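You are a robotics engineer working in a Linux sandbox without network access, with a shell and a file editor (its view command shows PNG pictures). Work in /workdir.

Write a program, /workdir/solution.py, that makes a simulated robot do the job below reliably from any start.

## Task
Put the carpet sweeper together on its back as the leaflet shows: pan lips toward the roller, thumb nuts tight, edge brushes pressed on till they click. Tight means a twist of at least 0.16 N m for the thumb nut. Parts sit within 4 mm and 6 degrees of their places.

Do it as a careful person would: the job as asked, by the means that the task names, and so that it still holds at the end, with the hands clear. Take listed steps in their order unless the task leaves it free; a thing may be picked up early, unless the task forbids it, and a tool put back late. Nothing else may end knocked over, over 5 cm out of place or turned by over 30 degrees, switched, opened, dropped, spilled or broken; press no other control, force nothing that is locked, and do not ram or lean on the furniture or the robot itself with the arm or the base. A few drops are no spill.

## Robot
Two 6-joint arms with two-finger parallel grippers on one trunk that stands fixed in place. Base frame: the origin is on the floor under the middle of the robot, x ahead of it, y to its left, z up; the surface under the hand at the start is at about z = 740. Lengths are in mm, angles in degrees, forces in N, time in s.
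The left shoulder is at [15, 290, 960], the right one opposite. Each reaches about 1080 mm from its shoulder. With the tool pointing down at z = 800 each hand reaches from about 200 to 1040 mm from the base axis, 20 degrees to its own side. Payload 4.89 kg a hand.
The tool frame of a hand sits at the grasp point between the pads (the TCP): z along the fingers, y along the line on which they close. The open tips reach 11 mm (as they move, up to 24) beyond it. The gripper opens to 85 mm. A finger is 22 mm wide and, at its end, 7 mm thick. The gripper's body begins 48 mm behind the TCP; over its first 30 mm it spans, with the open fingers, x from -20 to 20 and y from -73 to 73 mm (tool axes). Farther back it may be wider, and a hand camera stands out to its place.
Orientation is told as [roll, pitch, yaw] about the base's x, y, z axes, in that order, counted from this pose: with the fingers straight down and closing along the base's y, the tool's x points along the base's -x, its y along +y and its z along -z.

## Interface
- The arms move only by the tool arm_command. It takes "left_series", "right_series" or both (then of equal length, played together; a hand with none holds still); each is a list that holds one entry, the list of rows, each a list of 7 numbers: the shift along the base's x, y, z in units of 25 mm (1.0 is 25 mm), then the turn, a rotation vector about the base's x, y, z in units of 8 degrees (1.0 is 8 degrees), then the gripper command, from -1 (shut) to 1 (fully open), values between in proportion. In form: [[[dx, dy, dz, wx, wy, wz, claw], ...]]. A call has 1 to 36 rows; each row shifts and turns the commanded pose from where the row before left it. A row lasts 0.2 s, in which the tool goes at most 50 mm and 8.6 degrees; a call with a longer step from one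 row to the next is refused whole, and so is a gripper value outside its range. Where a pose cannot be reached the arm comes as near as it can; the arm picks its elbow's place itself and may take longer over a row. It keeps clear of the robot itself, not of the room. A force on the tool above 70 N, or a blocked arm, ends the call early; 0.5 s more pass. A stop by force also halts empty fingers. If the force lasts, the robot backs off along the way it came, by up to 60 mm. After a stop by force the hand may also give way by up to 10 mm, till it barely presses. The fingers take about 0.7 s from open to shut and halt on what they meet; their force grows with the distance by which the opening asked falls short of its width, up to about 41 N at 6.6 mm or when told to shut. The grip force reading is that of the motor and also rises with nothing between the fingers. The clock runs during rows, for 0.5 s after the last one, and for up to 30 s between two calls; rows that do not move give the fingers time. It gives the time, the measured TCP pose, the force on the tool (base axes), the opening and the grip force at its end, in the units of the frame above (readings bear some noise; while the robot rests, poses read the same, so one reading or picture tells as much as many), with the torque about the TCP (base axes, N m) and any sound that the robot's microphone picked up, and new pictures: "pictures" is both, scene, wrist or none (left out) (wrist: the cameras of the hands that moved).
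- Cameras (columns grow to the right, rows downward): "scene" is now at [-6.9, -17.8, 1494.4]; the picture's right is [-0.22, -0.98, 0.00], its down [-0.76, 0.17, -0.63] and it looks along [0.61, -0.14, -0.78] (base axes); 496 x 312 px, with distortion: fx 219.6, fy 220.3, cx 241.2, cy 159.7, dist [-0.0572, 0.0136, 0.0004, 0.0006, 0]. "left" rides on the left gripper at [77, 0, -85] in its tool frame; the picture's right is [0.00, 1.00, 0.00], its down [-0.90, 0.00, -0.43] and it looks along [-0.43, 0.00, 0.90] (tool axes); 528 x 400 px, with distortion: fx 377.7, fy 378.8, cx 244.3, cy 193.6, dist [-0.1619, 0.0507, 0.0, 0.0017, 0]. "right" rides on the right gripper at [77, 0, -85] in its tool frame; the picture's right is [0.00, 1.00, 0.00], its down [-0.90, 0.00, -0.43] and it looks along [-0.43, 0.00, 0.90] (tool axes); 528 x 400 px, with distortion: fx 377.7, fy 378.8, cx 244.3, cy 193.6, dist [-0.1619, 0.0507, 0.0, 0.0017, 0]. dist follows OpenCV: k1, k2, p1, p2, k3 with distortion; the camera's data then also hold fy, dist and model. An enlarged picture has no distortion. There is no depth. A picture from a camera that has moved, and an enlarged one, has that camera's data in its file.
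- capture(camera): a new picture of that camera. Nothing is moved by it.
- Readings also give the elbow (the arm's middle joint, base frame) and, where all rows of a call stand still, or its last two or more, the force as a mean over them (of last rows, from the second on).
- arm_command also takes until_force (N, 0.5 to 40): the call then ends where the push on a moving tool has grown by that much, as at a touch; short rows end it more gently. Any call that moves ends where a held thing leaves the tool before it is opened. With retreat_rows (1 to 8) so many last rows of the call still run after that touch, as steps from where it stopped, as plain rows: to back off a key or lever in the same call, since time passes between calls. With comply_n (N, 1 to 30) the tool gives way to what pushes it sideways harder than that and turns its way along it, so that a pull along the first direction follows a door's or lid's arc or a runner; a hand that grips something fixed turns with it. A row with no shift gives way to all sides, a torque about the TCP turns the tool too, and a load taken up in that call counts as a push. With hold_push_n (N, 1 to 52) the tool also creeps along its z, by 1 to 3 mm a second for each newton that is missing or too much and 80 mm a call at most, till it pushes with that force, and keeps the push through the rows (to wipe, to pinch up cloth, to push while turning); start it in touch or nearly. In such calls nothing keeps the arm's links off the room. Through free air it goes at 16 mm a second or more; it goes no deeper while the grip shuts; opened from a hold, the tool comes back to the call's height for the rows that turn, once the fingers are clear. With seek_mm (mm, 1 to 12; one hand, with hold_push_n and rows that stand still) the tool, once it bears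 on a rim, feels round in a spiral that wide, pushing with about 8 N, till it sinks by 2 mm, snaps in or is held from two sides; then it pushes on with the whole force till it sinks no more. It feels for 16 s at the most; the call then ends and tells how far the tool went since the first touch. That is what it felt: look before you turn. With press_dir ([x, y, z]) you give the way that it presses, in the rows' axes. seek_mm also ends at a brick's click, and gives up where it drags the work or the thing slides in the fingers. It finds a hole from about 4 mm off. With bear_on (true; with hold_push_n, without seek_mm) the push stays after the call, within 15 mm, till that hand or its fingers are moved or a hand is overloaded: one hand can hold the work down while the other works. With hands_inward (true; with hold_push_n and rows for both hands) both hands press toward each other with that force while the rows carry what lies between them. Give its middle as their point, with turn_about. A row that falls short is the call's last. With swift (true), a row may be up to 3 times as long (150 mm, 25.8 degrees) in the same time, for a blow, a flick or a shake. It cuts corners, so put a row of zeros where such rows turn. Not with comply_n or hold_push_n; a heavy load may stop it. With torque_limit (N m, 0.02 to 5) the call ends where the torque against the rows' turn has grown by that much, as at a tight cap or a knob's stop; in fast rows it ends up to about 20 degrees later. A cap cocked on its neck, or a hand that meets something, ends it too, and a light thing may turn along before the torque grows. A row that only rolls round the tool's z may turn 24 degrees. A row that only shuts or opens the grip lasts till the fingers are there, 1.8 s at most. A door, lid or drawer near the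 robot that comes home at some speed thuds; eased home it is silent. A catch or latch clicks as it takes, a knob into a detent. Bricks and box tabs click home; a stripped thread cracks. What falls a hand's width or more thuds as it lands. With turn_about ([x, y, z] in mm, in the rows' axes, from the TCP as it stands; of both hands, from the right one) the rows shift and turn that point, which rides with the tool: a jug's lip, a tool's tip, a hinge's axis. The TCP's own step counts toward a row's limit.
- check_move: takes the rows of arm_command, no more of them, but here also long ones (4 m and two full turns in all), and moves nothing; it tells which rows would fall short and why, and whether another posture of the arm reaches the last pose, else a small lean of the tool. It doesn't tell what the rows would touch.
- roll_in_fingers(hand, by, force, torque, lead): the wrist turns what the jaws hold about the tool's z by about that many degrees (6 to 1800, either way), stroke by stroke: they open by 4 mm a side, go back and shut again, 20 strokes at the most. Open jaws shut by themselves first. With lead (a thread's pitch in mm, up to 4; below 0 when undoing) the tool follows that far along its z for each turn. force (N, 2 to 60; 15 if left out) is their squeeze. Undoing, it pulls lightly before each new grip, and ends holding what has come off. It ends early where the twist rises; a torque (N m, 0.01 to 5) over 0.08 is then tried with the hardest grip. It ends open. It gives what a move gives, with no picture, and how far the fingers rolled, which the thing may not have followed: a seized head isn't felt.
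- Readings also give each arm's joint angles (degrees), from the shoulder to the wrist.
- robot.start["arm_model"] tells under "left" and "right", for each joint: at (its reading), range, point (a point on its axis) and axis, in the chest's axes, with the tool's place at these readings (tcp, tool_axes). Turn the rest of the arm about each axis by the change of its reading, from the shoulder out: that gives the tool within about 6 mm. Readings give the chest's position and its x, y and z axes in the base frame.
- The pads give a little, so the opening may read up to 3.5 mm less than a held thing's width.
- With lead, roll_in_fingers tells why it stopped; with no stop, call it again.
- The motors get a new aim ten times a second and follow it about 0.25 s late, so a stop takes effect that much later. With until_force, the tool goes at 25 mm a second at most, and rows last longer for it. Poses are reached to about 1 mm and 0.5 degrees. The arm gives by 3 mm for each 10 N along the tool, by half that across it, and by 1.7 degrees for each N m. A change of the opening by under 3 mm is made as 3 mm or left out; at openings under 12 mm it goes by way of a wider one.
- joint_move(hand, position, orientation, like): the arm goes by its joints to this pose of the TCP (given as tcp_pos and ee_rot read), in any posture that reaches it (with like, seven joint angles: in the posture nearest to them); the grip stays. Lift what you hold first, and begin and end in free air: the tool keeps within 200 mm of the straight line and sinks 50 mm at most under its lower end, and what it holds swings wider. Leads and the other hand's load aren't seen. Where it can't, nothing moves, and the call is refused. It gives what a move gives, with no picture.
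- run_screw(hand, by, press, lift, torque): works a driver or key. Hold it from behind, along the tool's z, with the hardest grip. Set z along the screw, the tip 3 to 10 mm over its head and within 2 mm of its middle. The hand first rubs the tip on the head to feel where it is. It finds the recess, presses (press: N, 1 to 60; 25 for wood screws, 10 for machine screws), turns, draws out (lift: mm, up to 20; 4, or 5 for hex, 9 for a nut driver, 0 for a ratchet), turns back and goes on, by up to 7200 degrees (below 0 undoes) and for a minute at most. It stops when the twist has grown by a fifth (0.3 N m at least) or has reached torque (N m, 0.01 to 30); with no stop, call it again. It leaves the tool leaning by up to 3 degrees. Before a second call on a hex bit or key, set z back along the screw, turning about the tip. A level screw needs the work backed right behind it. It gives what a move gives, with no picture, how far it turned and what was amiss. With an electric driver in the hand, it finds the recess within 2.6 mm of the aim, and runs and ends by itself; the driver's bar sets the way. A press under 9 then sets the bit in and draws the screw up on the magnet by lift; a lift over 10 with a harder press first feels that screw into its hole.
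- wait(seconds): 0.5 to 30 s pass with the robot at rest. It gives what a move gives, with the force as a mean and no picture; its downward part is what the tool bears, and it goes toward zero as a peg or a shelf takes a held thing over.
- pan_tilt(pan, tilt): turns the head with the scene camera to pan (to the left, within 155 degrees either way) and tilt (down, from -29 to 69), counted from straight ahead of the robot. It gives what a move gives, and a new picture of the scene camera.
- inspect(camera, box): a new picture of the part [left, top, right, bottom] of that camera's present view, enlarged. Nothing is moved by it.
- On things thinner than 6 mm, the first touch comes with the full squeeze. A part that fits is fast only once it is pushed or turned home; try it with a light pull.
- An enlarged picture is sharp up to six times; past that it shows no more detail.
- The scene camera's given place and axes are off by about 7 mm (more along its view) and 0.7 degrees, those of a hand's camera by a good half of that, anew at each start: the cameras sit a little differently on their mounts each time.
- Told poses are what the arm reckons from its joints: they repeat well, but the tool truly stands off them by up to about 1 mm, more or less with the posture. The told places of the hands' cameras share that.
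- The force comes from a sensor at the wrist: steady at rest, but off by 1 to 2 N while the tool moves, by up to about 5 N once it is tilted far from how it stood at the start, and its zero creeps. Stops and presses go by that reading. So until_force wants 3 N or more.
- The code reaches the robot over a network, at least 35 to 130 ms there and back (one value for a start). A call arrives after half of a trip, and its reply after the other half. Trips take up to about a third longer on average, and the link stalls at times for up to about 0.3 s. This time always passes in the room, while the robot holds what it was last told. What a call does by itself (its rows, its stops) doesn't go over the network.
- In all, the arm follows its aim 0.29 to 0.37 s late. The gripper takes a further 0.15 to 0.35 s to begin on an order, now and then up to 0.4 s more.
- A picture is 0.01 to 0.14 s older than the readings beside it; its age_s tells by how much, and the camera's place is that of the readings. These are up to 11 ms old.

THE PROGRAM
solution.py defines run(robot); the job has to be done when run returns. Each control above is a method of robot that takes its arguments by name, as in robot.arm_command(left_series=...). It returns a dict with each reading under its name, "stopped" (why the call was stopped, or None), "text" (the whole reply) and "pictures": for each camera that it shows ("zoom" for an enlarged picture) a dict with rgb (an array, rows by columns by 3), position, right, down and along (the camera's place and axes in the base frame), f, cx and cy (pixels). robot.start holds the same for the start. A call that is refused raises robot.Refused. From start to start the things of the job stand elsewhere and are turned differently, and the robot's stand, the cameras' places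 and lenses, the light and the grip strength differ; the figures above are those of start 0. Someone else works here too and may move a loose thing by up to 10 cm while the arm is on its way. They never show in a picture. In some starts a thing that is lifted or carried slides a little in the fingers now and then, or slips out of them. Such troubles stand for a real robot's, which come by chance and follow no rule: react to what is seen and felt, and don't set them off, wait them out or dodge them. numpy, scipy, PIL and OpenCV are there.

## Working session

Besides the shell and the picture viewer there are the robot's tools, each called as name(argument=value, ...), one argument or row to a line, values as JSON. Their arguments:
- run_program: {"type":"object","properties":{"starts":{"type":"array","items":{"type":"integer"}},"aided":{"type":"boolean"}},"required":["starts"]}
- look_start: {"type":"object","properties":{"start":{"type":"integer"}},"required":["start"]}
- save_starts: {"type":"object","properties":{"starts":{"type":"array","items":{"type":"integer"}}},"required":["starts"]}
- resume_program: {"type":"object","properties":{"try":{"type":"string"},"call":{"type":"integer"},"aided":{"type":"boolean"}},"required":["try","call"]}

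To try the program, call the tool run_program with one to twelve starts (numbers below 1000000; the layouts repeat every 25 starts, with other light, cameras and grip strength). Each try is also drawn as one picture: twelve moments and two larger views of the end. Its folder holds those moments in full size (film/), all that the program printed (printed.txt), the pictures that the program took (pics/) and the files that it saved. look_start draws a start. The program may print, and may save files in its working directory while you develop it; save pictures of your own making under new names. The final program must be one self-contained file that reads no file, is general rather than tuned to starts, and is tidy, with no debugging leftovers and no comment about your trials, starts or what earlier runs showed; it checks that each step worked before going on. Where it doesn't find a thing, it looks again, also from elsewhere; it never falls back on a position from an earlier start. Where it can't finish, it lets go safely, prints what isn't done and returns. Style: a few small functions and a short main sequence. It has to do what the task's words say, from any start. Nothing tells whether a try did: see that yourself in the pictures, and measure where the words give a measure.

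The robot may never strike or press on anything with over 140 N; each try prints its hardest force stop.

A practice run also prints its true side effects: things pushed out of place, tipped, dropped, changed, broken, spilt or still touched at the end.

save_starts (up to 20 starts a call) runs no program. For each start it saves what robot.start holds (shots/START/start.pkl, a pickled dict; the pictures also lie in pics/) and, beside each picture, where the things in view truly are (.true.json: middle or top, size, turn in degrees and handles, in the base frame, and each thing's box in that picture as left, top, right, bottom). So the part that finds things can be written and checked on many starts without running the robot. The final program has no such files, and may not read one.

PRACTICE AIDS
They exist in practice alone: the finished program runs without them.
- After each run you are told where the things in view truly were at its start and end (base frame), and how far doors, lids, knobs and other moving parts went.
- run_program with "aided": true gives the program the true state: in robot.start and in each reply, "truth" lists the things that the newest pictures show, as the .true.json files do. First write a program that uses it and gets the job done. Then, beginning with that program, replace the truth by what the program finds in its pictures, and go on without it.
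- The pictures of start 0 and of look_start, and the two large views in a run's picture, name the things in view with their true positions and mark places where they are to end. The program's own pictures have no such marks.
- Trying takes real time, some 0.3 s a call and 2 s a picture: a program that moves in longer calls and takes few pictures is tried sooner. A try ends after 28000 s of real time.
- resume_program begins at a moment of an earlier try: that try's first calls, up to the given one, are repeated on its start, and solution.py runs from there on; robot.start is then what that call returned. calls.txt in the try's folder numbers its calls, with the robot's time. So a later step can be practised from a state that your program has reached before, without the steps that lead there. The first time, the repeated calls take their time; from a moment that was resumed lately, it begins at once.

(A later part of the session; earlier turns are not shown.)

```bash
cd /workdir && cat dev/src/60_bench.py dev/src/70_plan.py dev/src/80_handle.py; cat dev/src/9*
```

```text
# ---------------------------------------------------------------- what lies where

SURVEY = [("left", pose(0, 290, 230)), ("left", pose(-200, 220, 230)),
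          ("right", pose(-200, -20, 230)), ("right", pose(-200, -240, 230)), ("right", pose(0, -290, 230))]
SHELL = np.vstack([block(np.linspace(-99, 99, 34), np.linspace(-129, 129, 44), np.linspace(BOARD, 0, 8)),
                   block(np.r_[-58:-29:7, 30:59:7], np.r_[-161:-128:8, 129:162:8], (-20, -12))])
NUDGES = np.array([pose(x, y, z, yaw=yaw) for x, y, z, yaw in product(np.arange(-9, 10, 1.5), np.arange(-4.5, 5, 1.5), (-3, 0, 3), (-1.5, 0, 1.5))])


class Bench:
    """The two hands, and what is known of the things before them."""

    def __init__(self, robot):
        frame = find_shell(robot)
        self.hands = {side: Hand(robot, side, frame) for side in SIDES}
        self.loose = {kind: [] for kind in LEAFLET}
        self.fitted = []
        self.holders = [SHELL]
        self.surveys = 0

    def use(self, side):
        for hand in self.hands.values():
            if hand.side != side:
                hand.park()
        return self.hands[side]

    def survey(self, kinds):
        """Looks over the whole board for loose parts, from other places each time."""
        shift = (pose(), pose(50, 70, 10), pose(90, -70, 0), pose(-20, 130, -20))[self.surveys % 4]
        self.surveys += 1
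        views = []
        for side, stand in SURVEY:
            hand = self.use(side)
            hand.visit(shift @ stand)
            views.append(hand.look())
        for kind in kinds:
            found = [(apart(placed, view.camera), placed) for view in views for placed in find_parts(kind, [view])]
            taken = [seat for fitted, seat in self.fitted if fitted is kind]
            self.loose[kind] = []
            for _, placed in sorted(found, key=lambda sighting: sighting[0]):
                if all(apart(placed, other) > (21 if kind.round else 30) for other in taken + self.loose[kind]):
                    self.loose[kind].append(placed)

    def clutter(self):
        return cKDTree(np.vstack(self.holders + [kind.solid(placed) for kind in LEAFLET for placed in self.loose[kind]]))


def look_closely(hand, kind, placed):
    """Two enlarged views of a place, from either side of it."""
    length, heading = 2 * kind.size[0], 0 if kind.round else wrap(numbers(placed)[5], 180)
    views = []
    for turn in sorted((heading - 28, heading + 28), key=lambda yaw: abs(yaw - numbers(hand.pose())[5])):
        hand.visit(pose(*placed[:3, 3], yaw=turn) @ pose(min(0, 62 - length / 2), 0, max(85, 0.56 * length)))
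        views.append(hand.zoom(apply(placed, block(*((-half - 18, half + 18) for half in kind.size)))))
    return views


def locate(hand, kind, rough):
    """The exact pose of the part that was seen about there; None if it is gone."""
    views = look_closely(hand, kind, rough)
    found = find_parts(kind, views, near=rough)
    if not found and not kind.round:
        found = [placed for view in views for placed in find_parts(kind, [view], near=rough)]
        found = [nudged(kind, views, placed, NUDGES) for placed in found or [rough]]
    for placed in sorted(found, key=lambda placed: apart(placed, rough)):
        exact = placed if kind.round and tilt(placed) > 50 else refine(kind, views, placed, kind.freedom)
        if exact is not None and any(coloured(kind, view, exact) for view in views):
            return exact
    return None


def sits(hand, kind, seat):
    """Whether the part is seen to lie in its seat."""
    placed = refine(kind, look_closely(hand, kind, seat), seat, kind.freedom)
    return placed is not None and norm(placed[:3, 3] - seat[:3, 3]) < 3.5 and tilt(placed) < 5


# ---------------------------------------------------------------- choosing a grip

@dataclass
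class Plan:
    cost: float
    hand: Hand
    part: np.ndarray
    grasp: np.ndarray       # the hand's pose in the part's frame
    seat: np.ndarray        # None if the part has to be set down and taken anew


def awkwardness(hand, target):
    """A price for a pose of the hand; infinite where the arm's reach, its wrist or its camera rule it out."""
    if tilt(target) > 60:
        return np.inf
    _, _, height, roll, pitch, yaw = numbers(target)
    if abs(yaw) > 121 or abs(roll) > 16 or not -25 < pitch < 49:
        return np.inf
    slack = min(hand.slack(target), hand.slack(pose(z=TRAVEL_HEIGHT - height) @ target))
    return np.inf if slack < 10 else 0.5 * max(0, 60 - slack) + 0.05 * abs(yaw) + 0.5 * abs(roll) - 0.01 * slack


def crowding(clutter, target, opening):
    """A price for how near the open fingers and the camera come to other things."""
    fingers = block((-11, 0, 11), (opening / 2, opening / 2 + 7, opening / 2 + 13), np.r_[3:40:9] - tip_reach(opening))
    body = np.vstack([fingers, fingers * [1, -1, 1], block((-100, -70, -35, 0, 35), (-35, 0, 35), (65, 95)),
                      block((-40, 40), (-40, 40), (130, 170))])
    return 6 * max(0, 12 - clutter.query(apply(target, body), distance_upper_bound=20)[0].min())


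def at_rest(kind, placed):
    """The pose without the small tilt that is only noise; a round part's x axis is laid along its tilt."""
    if tilt(placed) < (8 if kind.round else 2.5):
        return pose(*placed[:3, 3], yaw=0 if kind.round else numbers(placed)[5])
    return pose(*placed[:3, 3], pitch=tilt(placed), yaw=bearing(placed[:3, 2])) if kind.round else placed


def grasps(kind, part):
    """Grips that keep the finger tips off the ground: (price, spin about the part's z, hand pose, is it square on)."""
    spins = range(0, 360, 30) if kind.round and tilt(part) == 0 else (0, 180)
    leans = range(-168, 169, 12) if kind.round and tilt(part) else (0,) if kind.round else (0, 12, -12, 24, -24)
    tips = block(np.linspace(-11.5, 11.5, 7), (-kind.width / 2 - 4, kind.width / 2 + 4), (-tip_reach(kind.width),))
    for spin, lean, shift in product(spins, leans, (0, -3.5, 3.5) if kind.round else (0,)):
        grasp = pose(yaw=spin) @ pose(*kind.grip_point, pitch=lean) @ pose(shift, 0, tip_reach(kind.width) - 4)
        corners = apply(part @ grasp, tips)
        lift = max(0, np.max(ground(corners) + 1.5 - corners[:, 2])) if kind.round else 0
        yield 0.7 * abs(lean) + 2 * abs(shift) + 10 * lift, spin, grasp @ pose(z=lift), lean == shift == 0 and lift < 2


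def plan_for(hands, clutter, kind, part, seat):
    """The cheapest way for one of the hands to bring this part to this seat."""
    part = at_rest(kind, part)
    plans = [Plan(np.inf, None, part, None, None)]
    for (price, spin, grasp, square), hand in product(grasps(kind, part), hands):
        cost = price + awkwardness(hand, part @ grasp)
        if cost < np.inf:
            cost += crowding(clutter, part @ grasp, kind.width + 12)
            if kind not in (WIPER, WHEEL):
                plans.append(Plan(cost + 120, hand, part, grasp, None))
            if square or kind is not NUT:
                for turn in (0,) if kind is PAN else (-spin, 180 - spin):
                    turned = seat @ pose(yaw=turn)
                    plans.append(Plan(cost + awkwardness(hand, turned @ grasp), hand, part, grasp, turned))
    return min(plans, key=lambda plan: plan.cost)


def choose(bench, kind, seat):
    """Takes the handiest loose part off the list and looks at it closely; None if it is no longer there."""
    loose, plans = bench.loose[kind], []
    for _ in range(len(loose)):
        part = loose.pop(0)
        plans.append(plan_for(bench.hands.values(), bench.clutter(), kind, part, seat))
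        loose.append(part)
    best = int(np.argmin([plan.cost for plan in plans]))
    rough = loose.pop(best)
    if plans[best].hand is None:
        return None
    hand = bench.use(plans[best].hand.side)
    part = locate(hand, kind, rough)
    if part is None:
        return None
    plan = plan_for(bench.hands.values(), bench.clutter(), kind, part, seat)
    same = plan_for([hand], bench.clutter(), kind, part, seat)
    return None if plan.hand is None else same if same.cost < plan.cost + 30 else plan


# ---------------------------------------------------------------- handling

SEARCH = [(0, 0), (0.9, 0), (-0.9, 0), (0, 0.9), (0, -0.9), (1, 1), (-1, 1), (-1, -1), (1, -1),
          (2, 0), (-2, 0), (0, 2), (0, -2), (1.8, 1.8), (-1.8, 1.8), (-1.8, -1.8), (1.8, -1.8)]


def holds(hand, kind):
    return abs(hand.width() - kind.width) < min(4, kind.width / 2)


def let_go(hand, kind):
    """Opens the jaws a little and draws the hand back along its fingers."""
    hand.grip(kind.width + kind.clearance)
    hand.move(hand.pose() @ pose(z=40), step=12)


def pick_up(hand, kind, target):
    hand.opening = kind.width + 12 + 6 * (kind is BRUSH)
    hand.travel(target @ pose(z=2 * kind.size[2] + 8))
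    if hand.feel(target):
        hand.grip(0)
        if holds(hand, kind):
            hand.move(pose(z=45) @ hand.pose(), step=12)
            return holds(hand, kind)
    let_go(hand, kind)
    return False


def pose_in_hand(hand, kind, held):
    """Where the part is in the hand, by a picture; None if it is not seen near where it was gripped."""
    guess = hand.pose() @ held
    view = hand.zoom(apply(guess, block(*((-half - 8, half + 8) for half in kind.size))))
    spin = pose(yaw=-numbers(held)[5]) if kind.round else np.eye(4)
    placed = refine(kind, [view], guess @ spin, np.minimum(kind.freedom, (4, 1, 3, 0.5, 4, 0.5)), reach=3.5)
    return None if placed is None else inv(hand.pose()) @ placed @ inv(spin)


def insert(hand, kind, seat, held):
    """Lowers the part into its seat, and feels around for it where it catches; True once it is in."""
    for x, y in SEARCH:
        target = pose(x, y) @ seat @ inv(held)
        height = kind.entry + 4 if x == y == 0 else (hand.pose() @ held)[2, 3] - seat[2, 3] + 3
        hand.move(pose(z=height) @ target, step=10)
        hand.feel(pose(z=-1.5) @ target)
        if not holds(hand, kind):
            return False
        if (hand.pose() @ held)[2, 3] - seat[2, 3] < kind.engaged:
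            return True
    return False


def set_down(bench, hand, kind, held):
    """Stands the part on a free spot of the board that both hands can reach."""
    clutter, lean = bench.clutter(), numbers(inv(held))[4]
    grip = pose(pitch=np.clip(lean, -24, 46) - lean) @ pose(yaw=-numbers(inv(held))[5]) @ inv(held)
    options = []
    for x, y, yaw in product(range(-195, 100, 25), range(-350, 351, 25), (0, 90, -90)):
        spot = pose(x, y, BOARD + kind.size[2], yaw=yaw)
        room = clutter.query(kind.solid(spot)[::5], distance_upper_bound=50)[0].min()
        if room > 12 and np.all(ground(kind.solid(spot)) == BOARD):
            cost = 3 * max(0, 32 - room) + 0.03 * apart(spot, hand.pose()) + awkwardness(hand, spot @ grip)
            cost += crowding(clutter, spot @ grip, kind.width + 20)
            options.append((cost + sum(min(awkwardness(other, spot), 60) for other in bench.hands.values()), spot))
    spot = min(options, key=lambda option: option[0])[1]
    hand.travel(pose(z=25) @ spot @ grip)
    hand.feel(pose(z=-6) @ spot @ grip, force=4)
    let_go(hand, kind)
    bench.loose[kind].append(spot)


def screw_on(hand, seat):
    """Runs the nut down its stud; True once it is tight at the foot of it."""
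    for _ in range(5):
        hand.reply = hand.robot.roll_in_fingers(hand=hand.side, by=1800, force=15, torque=0.25, lead=0.8)
        hand.aim = hand.measured()
        if "torque asked" in (hand.reply["stopped"] or ""):
            return True
    return False


def press_on(hand, seat):
    """Presses the brush onto its peg; True if it clicked."""
    hand.command([np.zeros(6)] * 10, hold_push_n=48)
    hand.aim = hand.measured()
    return "click" in hand.reply["text"]


def carry_in(bench, plan, kind):
    """Takes the part to its seat and fastens it there; True if all went as it should."""
    hand = bench.use(plan.hand.side)
    if not pick_up(hand, kind, plan.part @ plan.grasp):
        return False
    held = inv(plan.grasp)
    if plan.seat is not None:
        hand.travel(pose(z=kind.entry + 22) @ plan.seat @ plan.grasp)
        if not holds(hand, kind):
            return False
        seen = pose_in_hand(hand, kind, held)
        seen = None if kind is WIPER else seen
        held = held if seen is None else seen
        if insert(hand, kind, plan.seat, held):
            fastened = {NUT: screw_on, BRUSH: press_on}.get(kind, lambda *_: True)(hand, plan.seat)
            let_go(hand, kind)
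            return fastened
    if holds(hand, kind) and kind in (WIPER, WHEEL):
        hand.travel(pose(z=45) @ plan.part @ inv(held))
        hand.feel(pose(z=-1.5) @ plan.part @ inv(held))
        let_go(hand, kind)
        bench.loose[kind].append(plan.part)
    elif holds(hand, kind):
        set_down(bench, hand, kind, held)
    return False


def fit_part(bench, kind, seat):
    for _ in range(6):
        if not bench.loose[kind]:
            bench.survey([kind])
        plan = choose(bench, kind, seat) if bench.loose[kind] else None
        if plan is not None:
            done = carry_in(bench, plan, kind)
            if not kind.round:
                bench.holders.append(kind.solid(plan.part)) if kind is not PAN else None
            if done and sits(plan.hand, kind, seat):
                bench.fitted.append((kind, seat))
                return
    raise Failed(f"a {kind.name} could not be fitted")


def run(robot):
    bench = Bench(robot)
    for side in ("right", "left"):
        calibrate(bench.use(side))
        balance_colours(bench.use(side))
    bench.survey(LEAFLET)
    for kind in LEAFLET:
        for seat in kind.seats:
            fit_part(bench, kind, seat)
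    for hand in bench.hands.values():
        hand.park()cat: 'dev/src/9*': No such file or directory
```

```bash
cd /workdir && cat dev/hook.py dev/opt.py dev/build.sh dev/lg.sh
```

```text
# ---- dev hooks
import pickle as _pickle, time as _time, traceback as _tb, os as _os
np.set_printoptions(precision=1, suppress=True, linewidth=200)
_T0=_time.time(); _LAST={'t':0,'n':0,'bench':None}; _LOG=open('log.txt','w'); OPT=dict(screw=True,kinds=None)
def DUMP(name, obj): _pickle.dump(obj, open(name+'.pkl','wb'))
def _fmt(o):
    if isinstance(o,np.ndarray): return str(numbers(o) if o.shape==(4,4) else o)
    if isinstance(o,(Kind,)): return o.name
    if isinstance(o,Hand): return o.side
    if isinstance(o,Plan): return f'Plan({o.cost:.0f},{_fmt(o.hand)},part{_fmt(o.part)},grasp{_fmt(o.grasp)},seat{_fmt(o.seat)})'
    if isinstance(o,View): return f'v{o.n}'
    if isinstance(o,Bench): return ''
    if isinstance(o,(list,tuple)): return '('+','.join(_fmt(x) for x in o)+')'
    if isinstance(o,float): return f'{o:.2f}'
    return str(o)
def LOG(*a): print(f"{_LAST['t']:.0f}/{_LAST.get('c',0)}",*[_fmt(x) for x in a],file=_LOG,flush=True)
class Spy:
    def __init__(s,r): s.r=r; s.start=r.start; s.Refused=r.Refused
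    def __getattr__(s,n):
        f=getattr(s.r,n)
        def g(**k):
            o=f(**k); _LAST['reply']=o; _LAST['c']=_LAST.get('c',0)+1
            if 't' in o:
                _LAST['t']=o['t']
                extra=[l.split('; the commanded pose')[0].replace('the force on the tool changed by as much as was asked','touch') for l in o['text'].split('\n') if l and not l.startswith(('left_','right_','chest','head','t:','left joints','right joints','truth'))]
                if extra:
                    side=k.get('hand') or ('left' if 'left_series' in k else 'right'); b=_LAST['bench']
                    LOG('      *',' | '.join(extra)[:400],inv(b.hands[side].frame)@pose(*o[side+'_tcp_pos'],*o[side+'_ee_rot']) if b else '','w',o[side+'_grip_width'],'F',np.array(o[side+'_wrist_force']))
            return o
        return g
_view0=Hand.view
def _view(self,picture):
    v=_view0(self,picture); _LAST['n']+=1; v.n=_LAST['n']; _os.makedirs('views',exist_ok=True)
    DUMP(f'views/{v.n}',dict(picture=picture,frame=self.frame,mount=self.mount,wood=self.wood,measured=self.measured(),width=self.width(),truth=_LAST['reply'].get('truth'),side=self.side)); _LAST['hand']=self; return v
Hand.view=_view
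_TN={'wheel':'sweeper wheel'}
def TRUTH(kind,P):
    T=[t for t in (_LAST['reply'].get('truth') or []) if t['name']==_TN.get(kind.name,kind.name)]
    if T and P is not None:
        F=inv(_LAST['hand'].frame); t=min(T,key=lambda t:norm(apply(F,t['centre'])-P[:3,3])); d=P[:3,3]-apply(F,t['centre'])
        return f"err{d} tilt{t['tilt']}" if norm(d)<40 else ''
    return ''
def _trace(name,indent,args=True):
    f=globals()[name]
    def g(*a,**k):
        r=f(*a,**k); K=[x for x in a if isinstance(x,Kind)]
        LOG(' '*indent+name,*([x for x in a if not isinstance(x,Bench)] if args else []),'->',r,TRUTH(K[0],r[0]) if name in('fit_outline',) else TRUTH(K[0],r) if name=='locate' else ''); return r
    globals()[name]=g
_fo=fit_outline
def fit_outline(kind,views,guess,freedom,reach):
    r=_fo(kind,views,guess,freedom,reach); LOG('     outline',views,'moved',inv(guess)@r[0],'share',float(r[1]),TRUTH(kind,r[0])); return r
for _n,_i,_a in (('fit_shell',2,False),('locate',3,False),('sits',1,False),('choose',1,False),('pick_up',2,False),('pose_in_hand',2,False),('insert',2,False),('set_down',2,False),('screw_on',2,False),('press_on',2,False),('fit_part',0,True)): _trace(_n,_i,_a)
def TRUE_NEAR(hand,kind,P):
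    T=[t for t in (_LAST['reply'].get('truth') or []) if t['name']==_TN.get(kind.name,kind.name)]
    if not T: return 'no truth'
    F=inv(hand.frame); t=min(T,key=lambda t:norm(apply(F,t['centre'])-P[:3,3]))
    return f"true-expected(hand axes){hand.pose()[:3,:3].T@(apply(F,t['centre'])-P[:3,3])} tilt{t['tilt']} turn{t.get('turn',0)-numbers(hand.frame)[5]:.1f} w{hand.width()}"
_pu=pick_up
def pick_up(hand,kind,target):
    r=_pu(hand,kind,target)
    if OPT.get('peek'):
        hand.look(); LOG('     after pick v',_LAST['n'],TRUE_NEAR(hand,kind,hand.pose()@inv(_LAST['plan'].grasp)))
    return r
_pih=pose_in_hand
def pose_in_hand(hand,kind,held):
    r=_pih(hand,kind,held); LOG('     over seat v',_LAST['n'],TRUE_NEAR(hand,kind,hand.pose()@held)); return r
_ci=carry_in
def carry_in(bench,plan,kind):
    _LAST['plan']=plan; return _ci(bench,plan,kind)
_fp=fit_part
def fit_part(bench,kind,seat):
    try: _fp(bench,kind,seat)
    except Failed as e:
        if not OPT.get('go_on'): raise
        LOG('FAILED',e); print('FAILED',kind.name)
_B0=Bench.__init__
def _B(self,robot): _B0(self,robot); _LAST['bench']=self
Bench.__init__=_B
_S0=Bench.survey
def _S(self,kinds):
    _S0(self,kinds)
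    for k in kinds: LOG('  survey',k,*[f'{np.round(p[:3,3]).astype(int)}t{tilt(p):.0f}' for p in self.loose[k]])
Bench.survey=_S
_run=run
def run(robot):
    global screw_on, LEAFLET
    if not OPT['screw']:
        screw_on=lambda *a: True; NUT.seats=[pose(z=5)@s for s in NUT.seats]; NUT.entry-=5; NUT.engaged-=5
    for k in LEAFLET:
        if OPT['kinds'] and k.name.split()[-1] not in OPT['kinds']: k.seats=[]
    try: _run(Spy(robot))
    except Exception as e: LOG(_tb.format_exc()); print('EXC',repr(e)[:200])
    b=_LAST['bench']; print('fitted',len(b.fitted) if b else 0,'real',round(_time.time()-_T0))
OPT.update(screw=False,peek=True,go_on=True)
#!/bin/bash
# build.sh [extra files]: solution.py = src + extras ; dev/sol.py = src
cd /workdir; cat dev/src/*.py > dev/sol.py; cat dev/src/*.py "$@" > solution.py; python3 -m py_compile solution.py
#!/bin/bash
# lg.sh RUN : log without the repeated notices
sed -e 's/hardest press of base, trunk or arm so far: [0-9]* N *|* *//; s/stops so far: [0-9]*\(, the hardest at [0-9]* N\)* *|* *//; s/ (the readings are from after the stop)//; s/stopped in row [0-9]* (\(.\)[a-z]* hand)/\1/; s/  */ /g; s/\[ /[/g; s/ \]/]/g; s/true-expected(hand axes)/d/' runs/$1/log.txt | grep -v '^[0-9/]* \* \['
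```

View /workdir/start0/pics/000_scene.png

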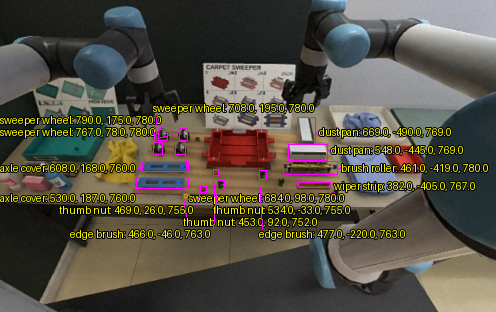

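```bash
cd /workdir && ls runs && dev/lg.sh 014_start13 | tail -n 70 | cut -c1-230; cat dev/vw.py
```

```text
002_start1
003_start3
004_start3
005_start3
006_start3
007_start3
008_start3
009_start3
010_start0
010_start11
010_start12
010_start15
010_start17
010_start2
010_start3
010_start8
011_start0
012_start11
012_start12
012_start15
012_start17
012_start2
012_start3
012_start8
013_start3
014_start1
014_start13
014_start25
014_start27
014_start36
014_start4
014_start42
014_start7
765/432 choose -> Plan(4,right,part[-180.4 -5.1 -30.1 0. 0. 0.],grasp[0. 0. 13.2 0. 0. 0.],seat[44. 148. 1.5 0. 0. 90.]) 
775/437 pick_up -> False 
775/438 after pick v 142 d[53.5 -134.7 -38.9] tilt0 turn14.4 w35.6
781/442 locate -> [40.8 -244.8 -29.7 1.3 0.5 126.] 
781/442 choose -> Plan(4,right,part[40.8 -244.8 -29.7 0. 0. 0.],grasp[0. 0. 13.2 0. 0. 0.],seat[44. 148. 1.5 0. 0. 90.]) 
791/447 pick_up -> False 
791/448 after pick v 145 d[-168.4 103.9 -38.5] tilt0 turn14.4 w36.3
813/460 survey edge brush [-214 -177 -56]t4 [-173 1 -50]t128 [50 -251 -50]t126 [-122 -142 -42]t2
820/464 locate -> [-128.5 -140.4 -30.3 -0.8 1.2 57.5] err[-0.9 0.4 -1.5] tilt0
820/464 choose -> Plan(3,right,part[-128.5 -140.4 -30.3 0. 0. 0.],grasp[0. 0. 13.2 0. 0. 0.],seat[44. 148. 1.5 0. 0. 90.]) 
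830/469 pick_up -> False 
830/470 after pick v 153 d[0.7 -0. -39.5] tilt0 turn14.4 w35.6
836/474 locate -> [-220.1 -172.3 -29.4 0.2 0.5 57.6] err[-1.6 0.2 -0.6] tilt0
836/474 choose -> Plan(2,right,part[-220.1 -172.3 -29.4 0. 0. 0.],grasp[0. 0. 13.2 0. 0. 0.],seat[44. 148. 1.5 0. 0. 90.]) 
846/479 pick_up -> False 
846/480 after pick v 156 d[1.8 0.2 -39.6] tilt0 turn14.4 w35.6
846/480 FAILED a edge brush could not be fitted
852/484 locate -> [-180.8 -5.3 -30.2 0.8 -0.7 170.3] err[-1. 0.4 -1.4] tilt0
852/484 choose -> Plan(-2,right,part[-180.8 -5.3 -30.2 0. 0. 0.],grasp[0. 0. 13.2 0. 0. 0.],seat[-44. -148. 1.5 0. 0. 90.]) 
862/489 pick_up -> False 
862/490 after pick v 159 d[1.5 0.6 -38.4] tilt0 turn14.4 w35.6
868/494 locate -> [41. -244.6 -29.8 -0.5 1. 28.5] 
868/494 choose -> Plan(-1,right,part[41. -244.6 -29.8 0. 0. 0.],grasp[0. 0. 13.2 0. 0. 0.],seat[-44. -148. 1.5 0. 0. 90.]) 
878/499 pick_up -> False 
878/500 after pick v 162 d[-167.7 103.6 -39.3] tilt0 turn14.4 w36.3
900/512 survey edge brush [-218 -169 -47]t3 [-172 -4 -62]t2 [50 -241 -55]t1 [-116 -133 -57]t116
908/516 locate -> [-219.7 -172.2 -30.5 0.5 -0.9 170.2] err[-1.2 0.3 -1.7] tilt0
908/516 choose -> Plan(-3,right,part[-219.7 -172.2 -30.5 0. 0. 0.],grasp[0. 0. 13.2 0. 0. 0.],seat[-44. -148. 1.5 0. 0. 90.]) 
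918/521 pick_up -> False 
918/522 after pick v 170 d[0.7 -0.4 -39.4] tilt0 turn14.4 w35.6
924/526 locate -> [40.6 -243.9 -29.6 1. -0.5 170.8] 
924/526 choose -> Plan(-1,right,part[40.6 -243.9 -29.6 0. 0. 0.],grasp[0. 0. 13.2 0. 0. 0.],seat[-44. -148. 1.5 0. 0. 90.]) 
934/531 pick_up -> False 
934/532 after pick v 173 d[-168.2 102.8 -39.] tilt0 turn14.4 w36.3
940/536 locate -> [-180.9 -5.1 -30.1 0.9 -0.8 171.6] 
940/536 choose -> Plan(-2,right,part[-180.9 -5.1 -30.1 0. 0. 0.],grasp[0. 0. 13.2 0. 0. 0.],seat[-44. -148. 1.5 0. 0. 90.]) 
950/541 pick_up -> False 
950/542 after pick v 176 d[54. -135.7 -38.9] tilt0 turn14.4 w35.6
956/546 locate -> [-128.5 -140.1 -30.2 0.3 1. 53.4] err[-0.9 0.7 -1.4] tilt0
956/546 choose -> Plan(-2,right,part[-128.5 -140.1 -30.2 0. 0. 0.],grasp[0. 0. 13.2 0. 0. 0.],seat[-44. -148. 1.5 0. 0. 90.]) 
966/551 pick_up -> False 
966/552 after pick v 179 d[1.7 -0.1 -37.9] tilt0 turn14.4 w35.6
966/552 FAILED a edge brush could not be fitted
989/564 survey edge brush [-219 -169 -54]t9 [46 -245 -60]t1 [-175 -11 -75]t4 [-119 -138 -64]t2
996/568 locate -> [-220. -172.1 -29.8 -0.4 0.7 4.9] err[-1.4 0.4 -1.] tilt0
996/568 choose -> Plan(-1,right,part[-220. -172.1 -29.8 0. 0. 0.],grasp[0. 0. 13.2 0. 0. 0.],seat[-44. 148. 1.5 0. 0. 90.]) 
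1006/573 pick_up -> False 
1006/574 after pick v 187 d[0.9 -0.3 -38.2] tilt0 turn14.4 w35.6
1012/578 locate -> [40.6 -243.6 -29.3 -0.3 0.7 26.9] 
1012/578 choose -> Plan(1,right,part[40.6 -243.6 -29.3 0. 0. 0.],grasp[0. 0. 13.2 0. 0. 0.],seat[-44. 148. 1.5 0. 0. 90.]) 
1022/583 pick_up -> False 
1022/584 after pick v 190 d[-168.5 103.4 -39.] tilt0 turn14.4 w36.3
1028/588 locate -> [-128.3 -140.1 -30.2 -0. 1.3 54.5] err[-0.8 0.8 -1.4] tilt0
1028/588 choose -> Plan(-0,right,part[-128.3 -140.1 -30.2 0. 0. 0.],grasp[0. 0. 13.2 0. 0. 0.],seat[-44. 148. 1.5 0. 0. 90.]) 
1038/593 pick_up -> False 
1038/594 after pick v 193 d[2.2 1.8 -38.5] tilt0 turn14.4 w35.6
1044/598 locate -> [-180.9 -4.8 -29.8 -1.1 1.6 15.6] err[-1.1 0.9 -1.] tilt0
1044/598 choose -> Plan(0,right,part[-180.9 -4.8 -29.8 0. 0. 0.],grasp[0. 0. 13.2 0. 0. 0.],seat[-44. 148. 1.5 0. 0. 90.]) 
1054/603 pick_up -> False 
1054/604 after pick v 196 d[0.8 1.2 -38.6] tilt0 turn14.4 w35.6
1079/616 survey edge brush [-127 -142 -40]t3 [-180 2 -57]t5 [44 -235 -57]t1 [-180 -20 -65]t131
1086/620 locate -> [-128.8 -140.4 -29.7 0. 0.1 52.9] err[-1.2 0.4 -0.8] tilt0
1086/620 choose -> Plan(-0,right,part[-128.8 -140.4 -29.7 0. 0. 0.],grasp[0. 0. 13.2 0. 0. 0.],seat[-44. 148. 1.5 0. 0. 90.]) 
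1096/625 pick_up -> False 
1096/626 after pick v 204 d[0.1 0.9 -40.] tilt0 turn14.4 w35.6
1102/630 locate -> [40.7 -243.4 -29.7 1. -0.4 168.2] 
1102/630 choose -> Plan(1,right,part[40.7 -243.4 -29.7 0. 0. 0.],grasp[0. 0. 13.2 0. 0. 0.],seat[-44. 148. 1.5 0. 0. 90.]) 
1112/635 pick_up -> False 
1112/636 after pick v 207 d[-168.1 104.2 -38.9] tilt0 turn14.4 w36.3
1112/636 FAILED a edge brush could not be fitted
import sys,pickle,numpy as np,cv2
sys.path.insert(0,'/workdir/dev')
from sol import *
from PIL import Image
np.set_printoptions(precision=1,suppress=True,linewidth=200)
def raw(run,n): return pickle.load(open(f'/workdir/runs/{run}/views/{n}.pkl','rb'))
def vw(run,n):
    d=raw(run,n); v=View(d['picture'],d['frame'],d['mount'],d['wood']); v.hand=inv(d['frame'])@pose(*d['measured']); v.d=d; v.n=n
    for b in finger_bodies(d['width']): v.fill(v.clear,apply(v.hand,b),0)
    return v
def mont(ims,cols=3,scale=1,out='/workdir/dev/v.png'):
    ims=[cv2.resize(np.ascontiguousarray(i),(int(528*scale),int(400*scale)),interpolation=cv2.INTER_AREA if scale<1 else cv2.INTER_CUBIC) for i in ims]
    while len(ims)%cols: ims.append(np.zeros_like(ims[0]))
    Image.fromarray(np.vstack([np.hstack(ims[i:i+cols]) for i in range(0,len(ims),cols)])).save(out)
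def tag(v,text=None):
    im=v.rgb.copy(); cv2.putText(im,str(text or v.n),(5,22),0,0.7,(255,255,0),2); return im
def over(im,v,kind,P,col=(255,0,255)):
    if kind.bodies: pts=outline_of(kind)(v,inv(v.camera)@P)[0]
    else: pts=kind.mark
    for p in v.project(apply(P,pts)): cv2.circle(im,(int(round(p[0])),int(round(p[1]))),1,col,-1)
    return im
if __name__=='__main__':
    run=sys.argv[1]; ns=[int(a) for a in sys.argv[2:]]
    mont([tag(vw(run,n)) for n in ns],cols=min(3,len(ns)),scale=1 if len(ns)<=6 else 0.8)
```

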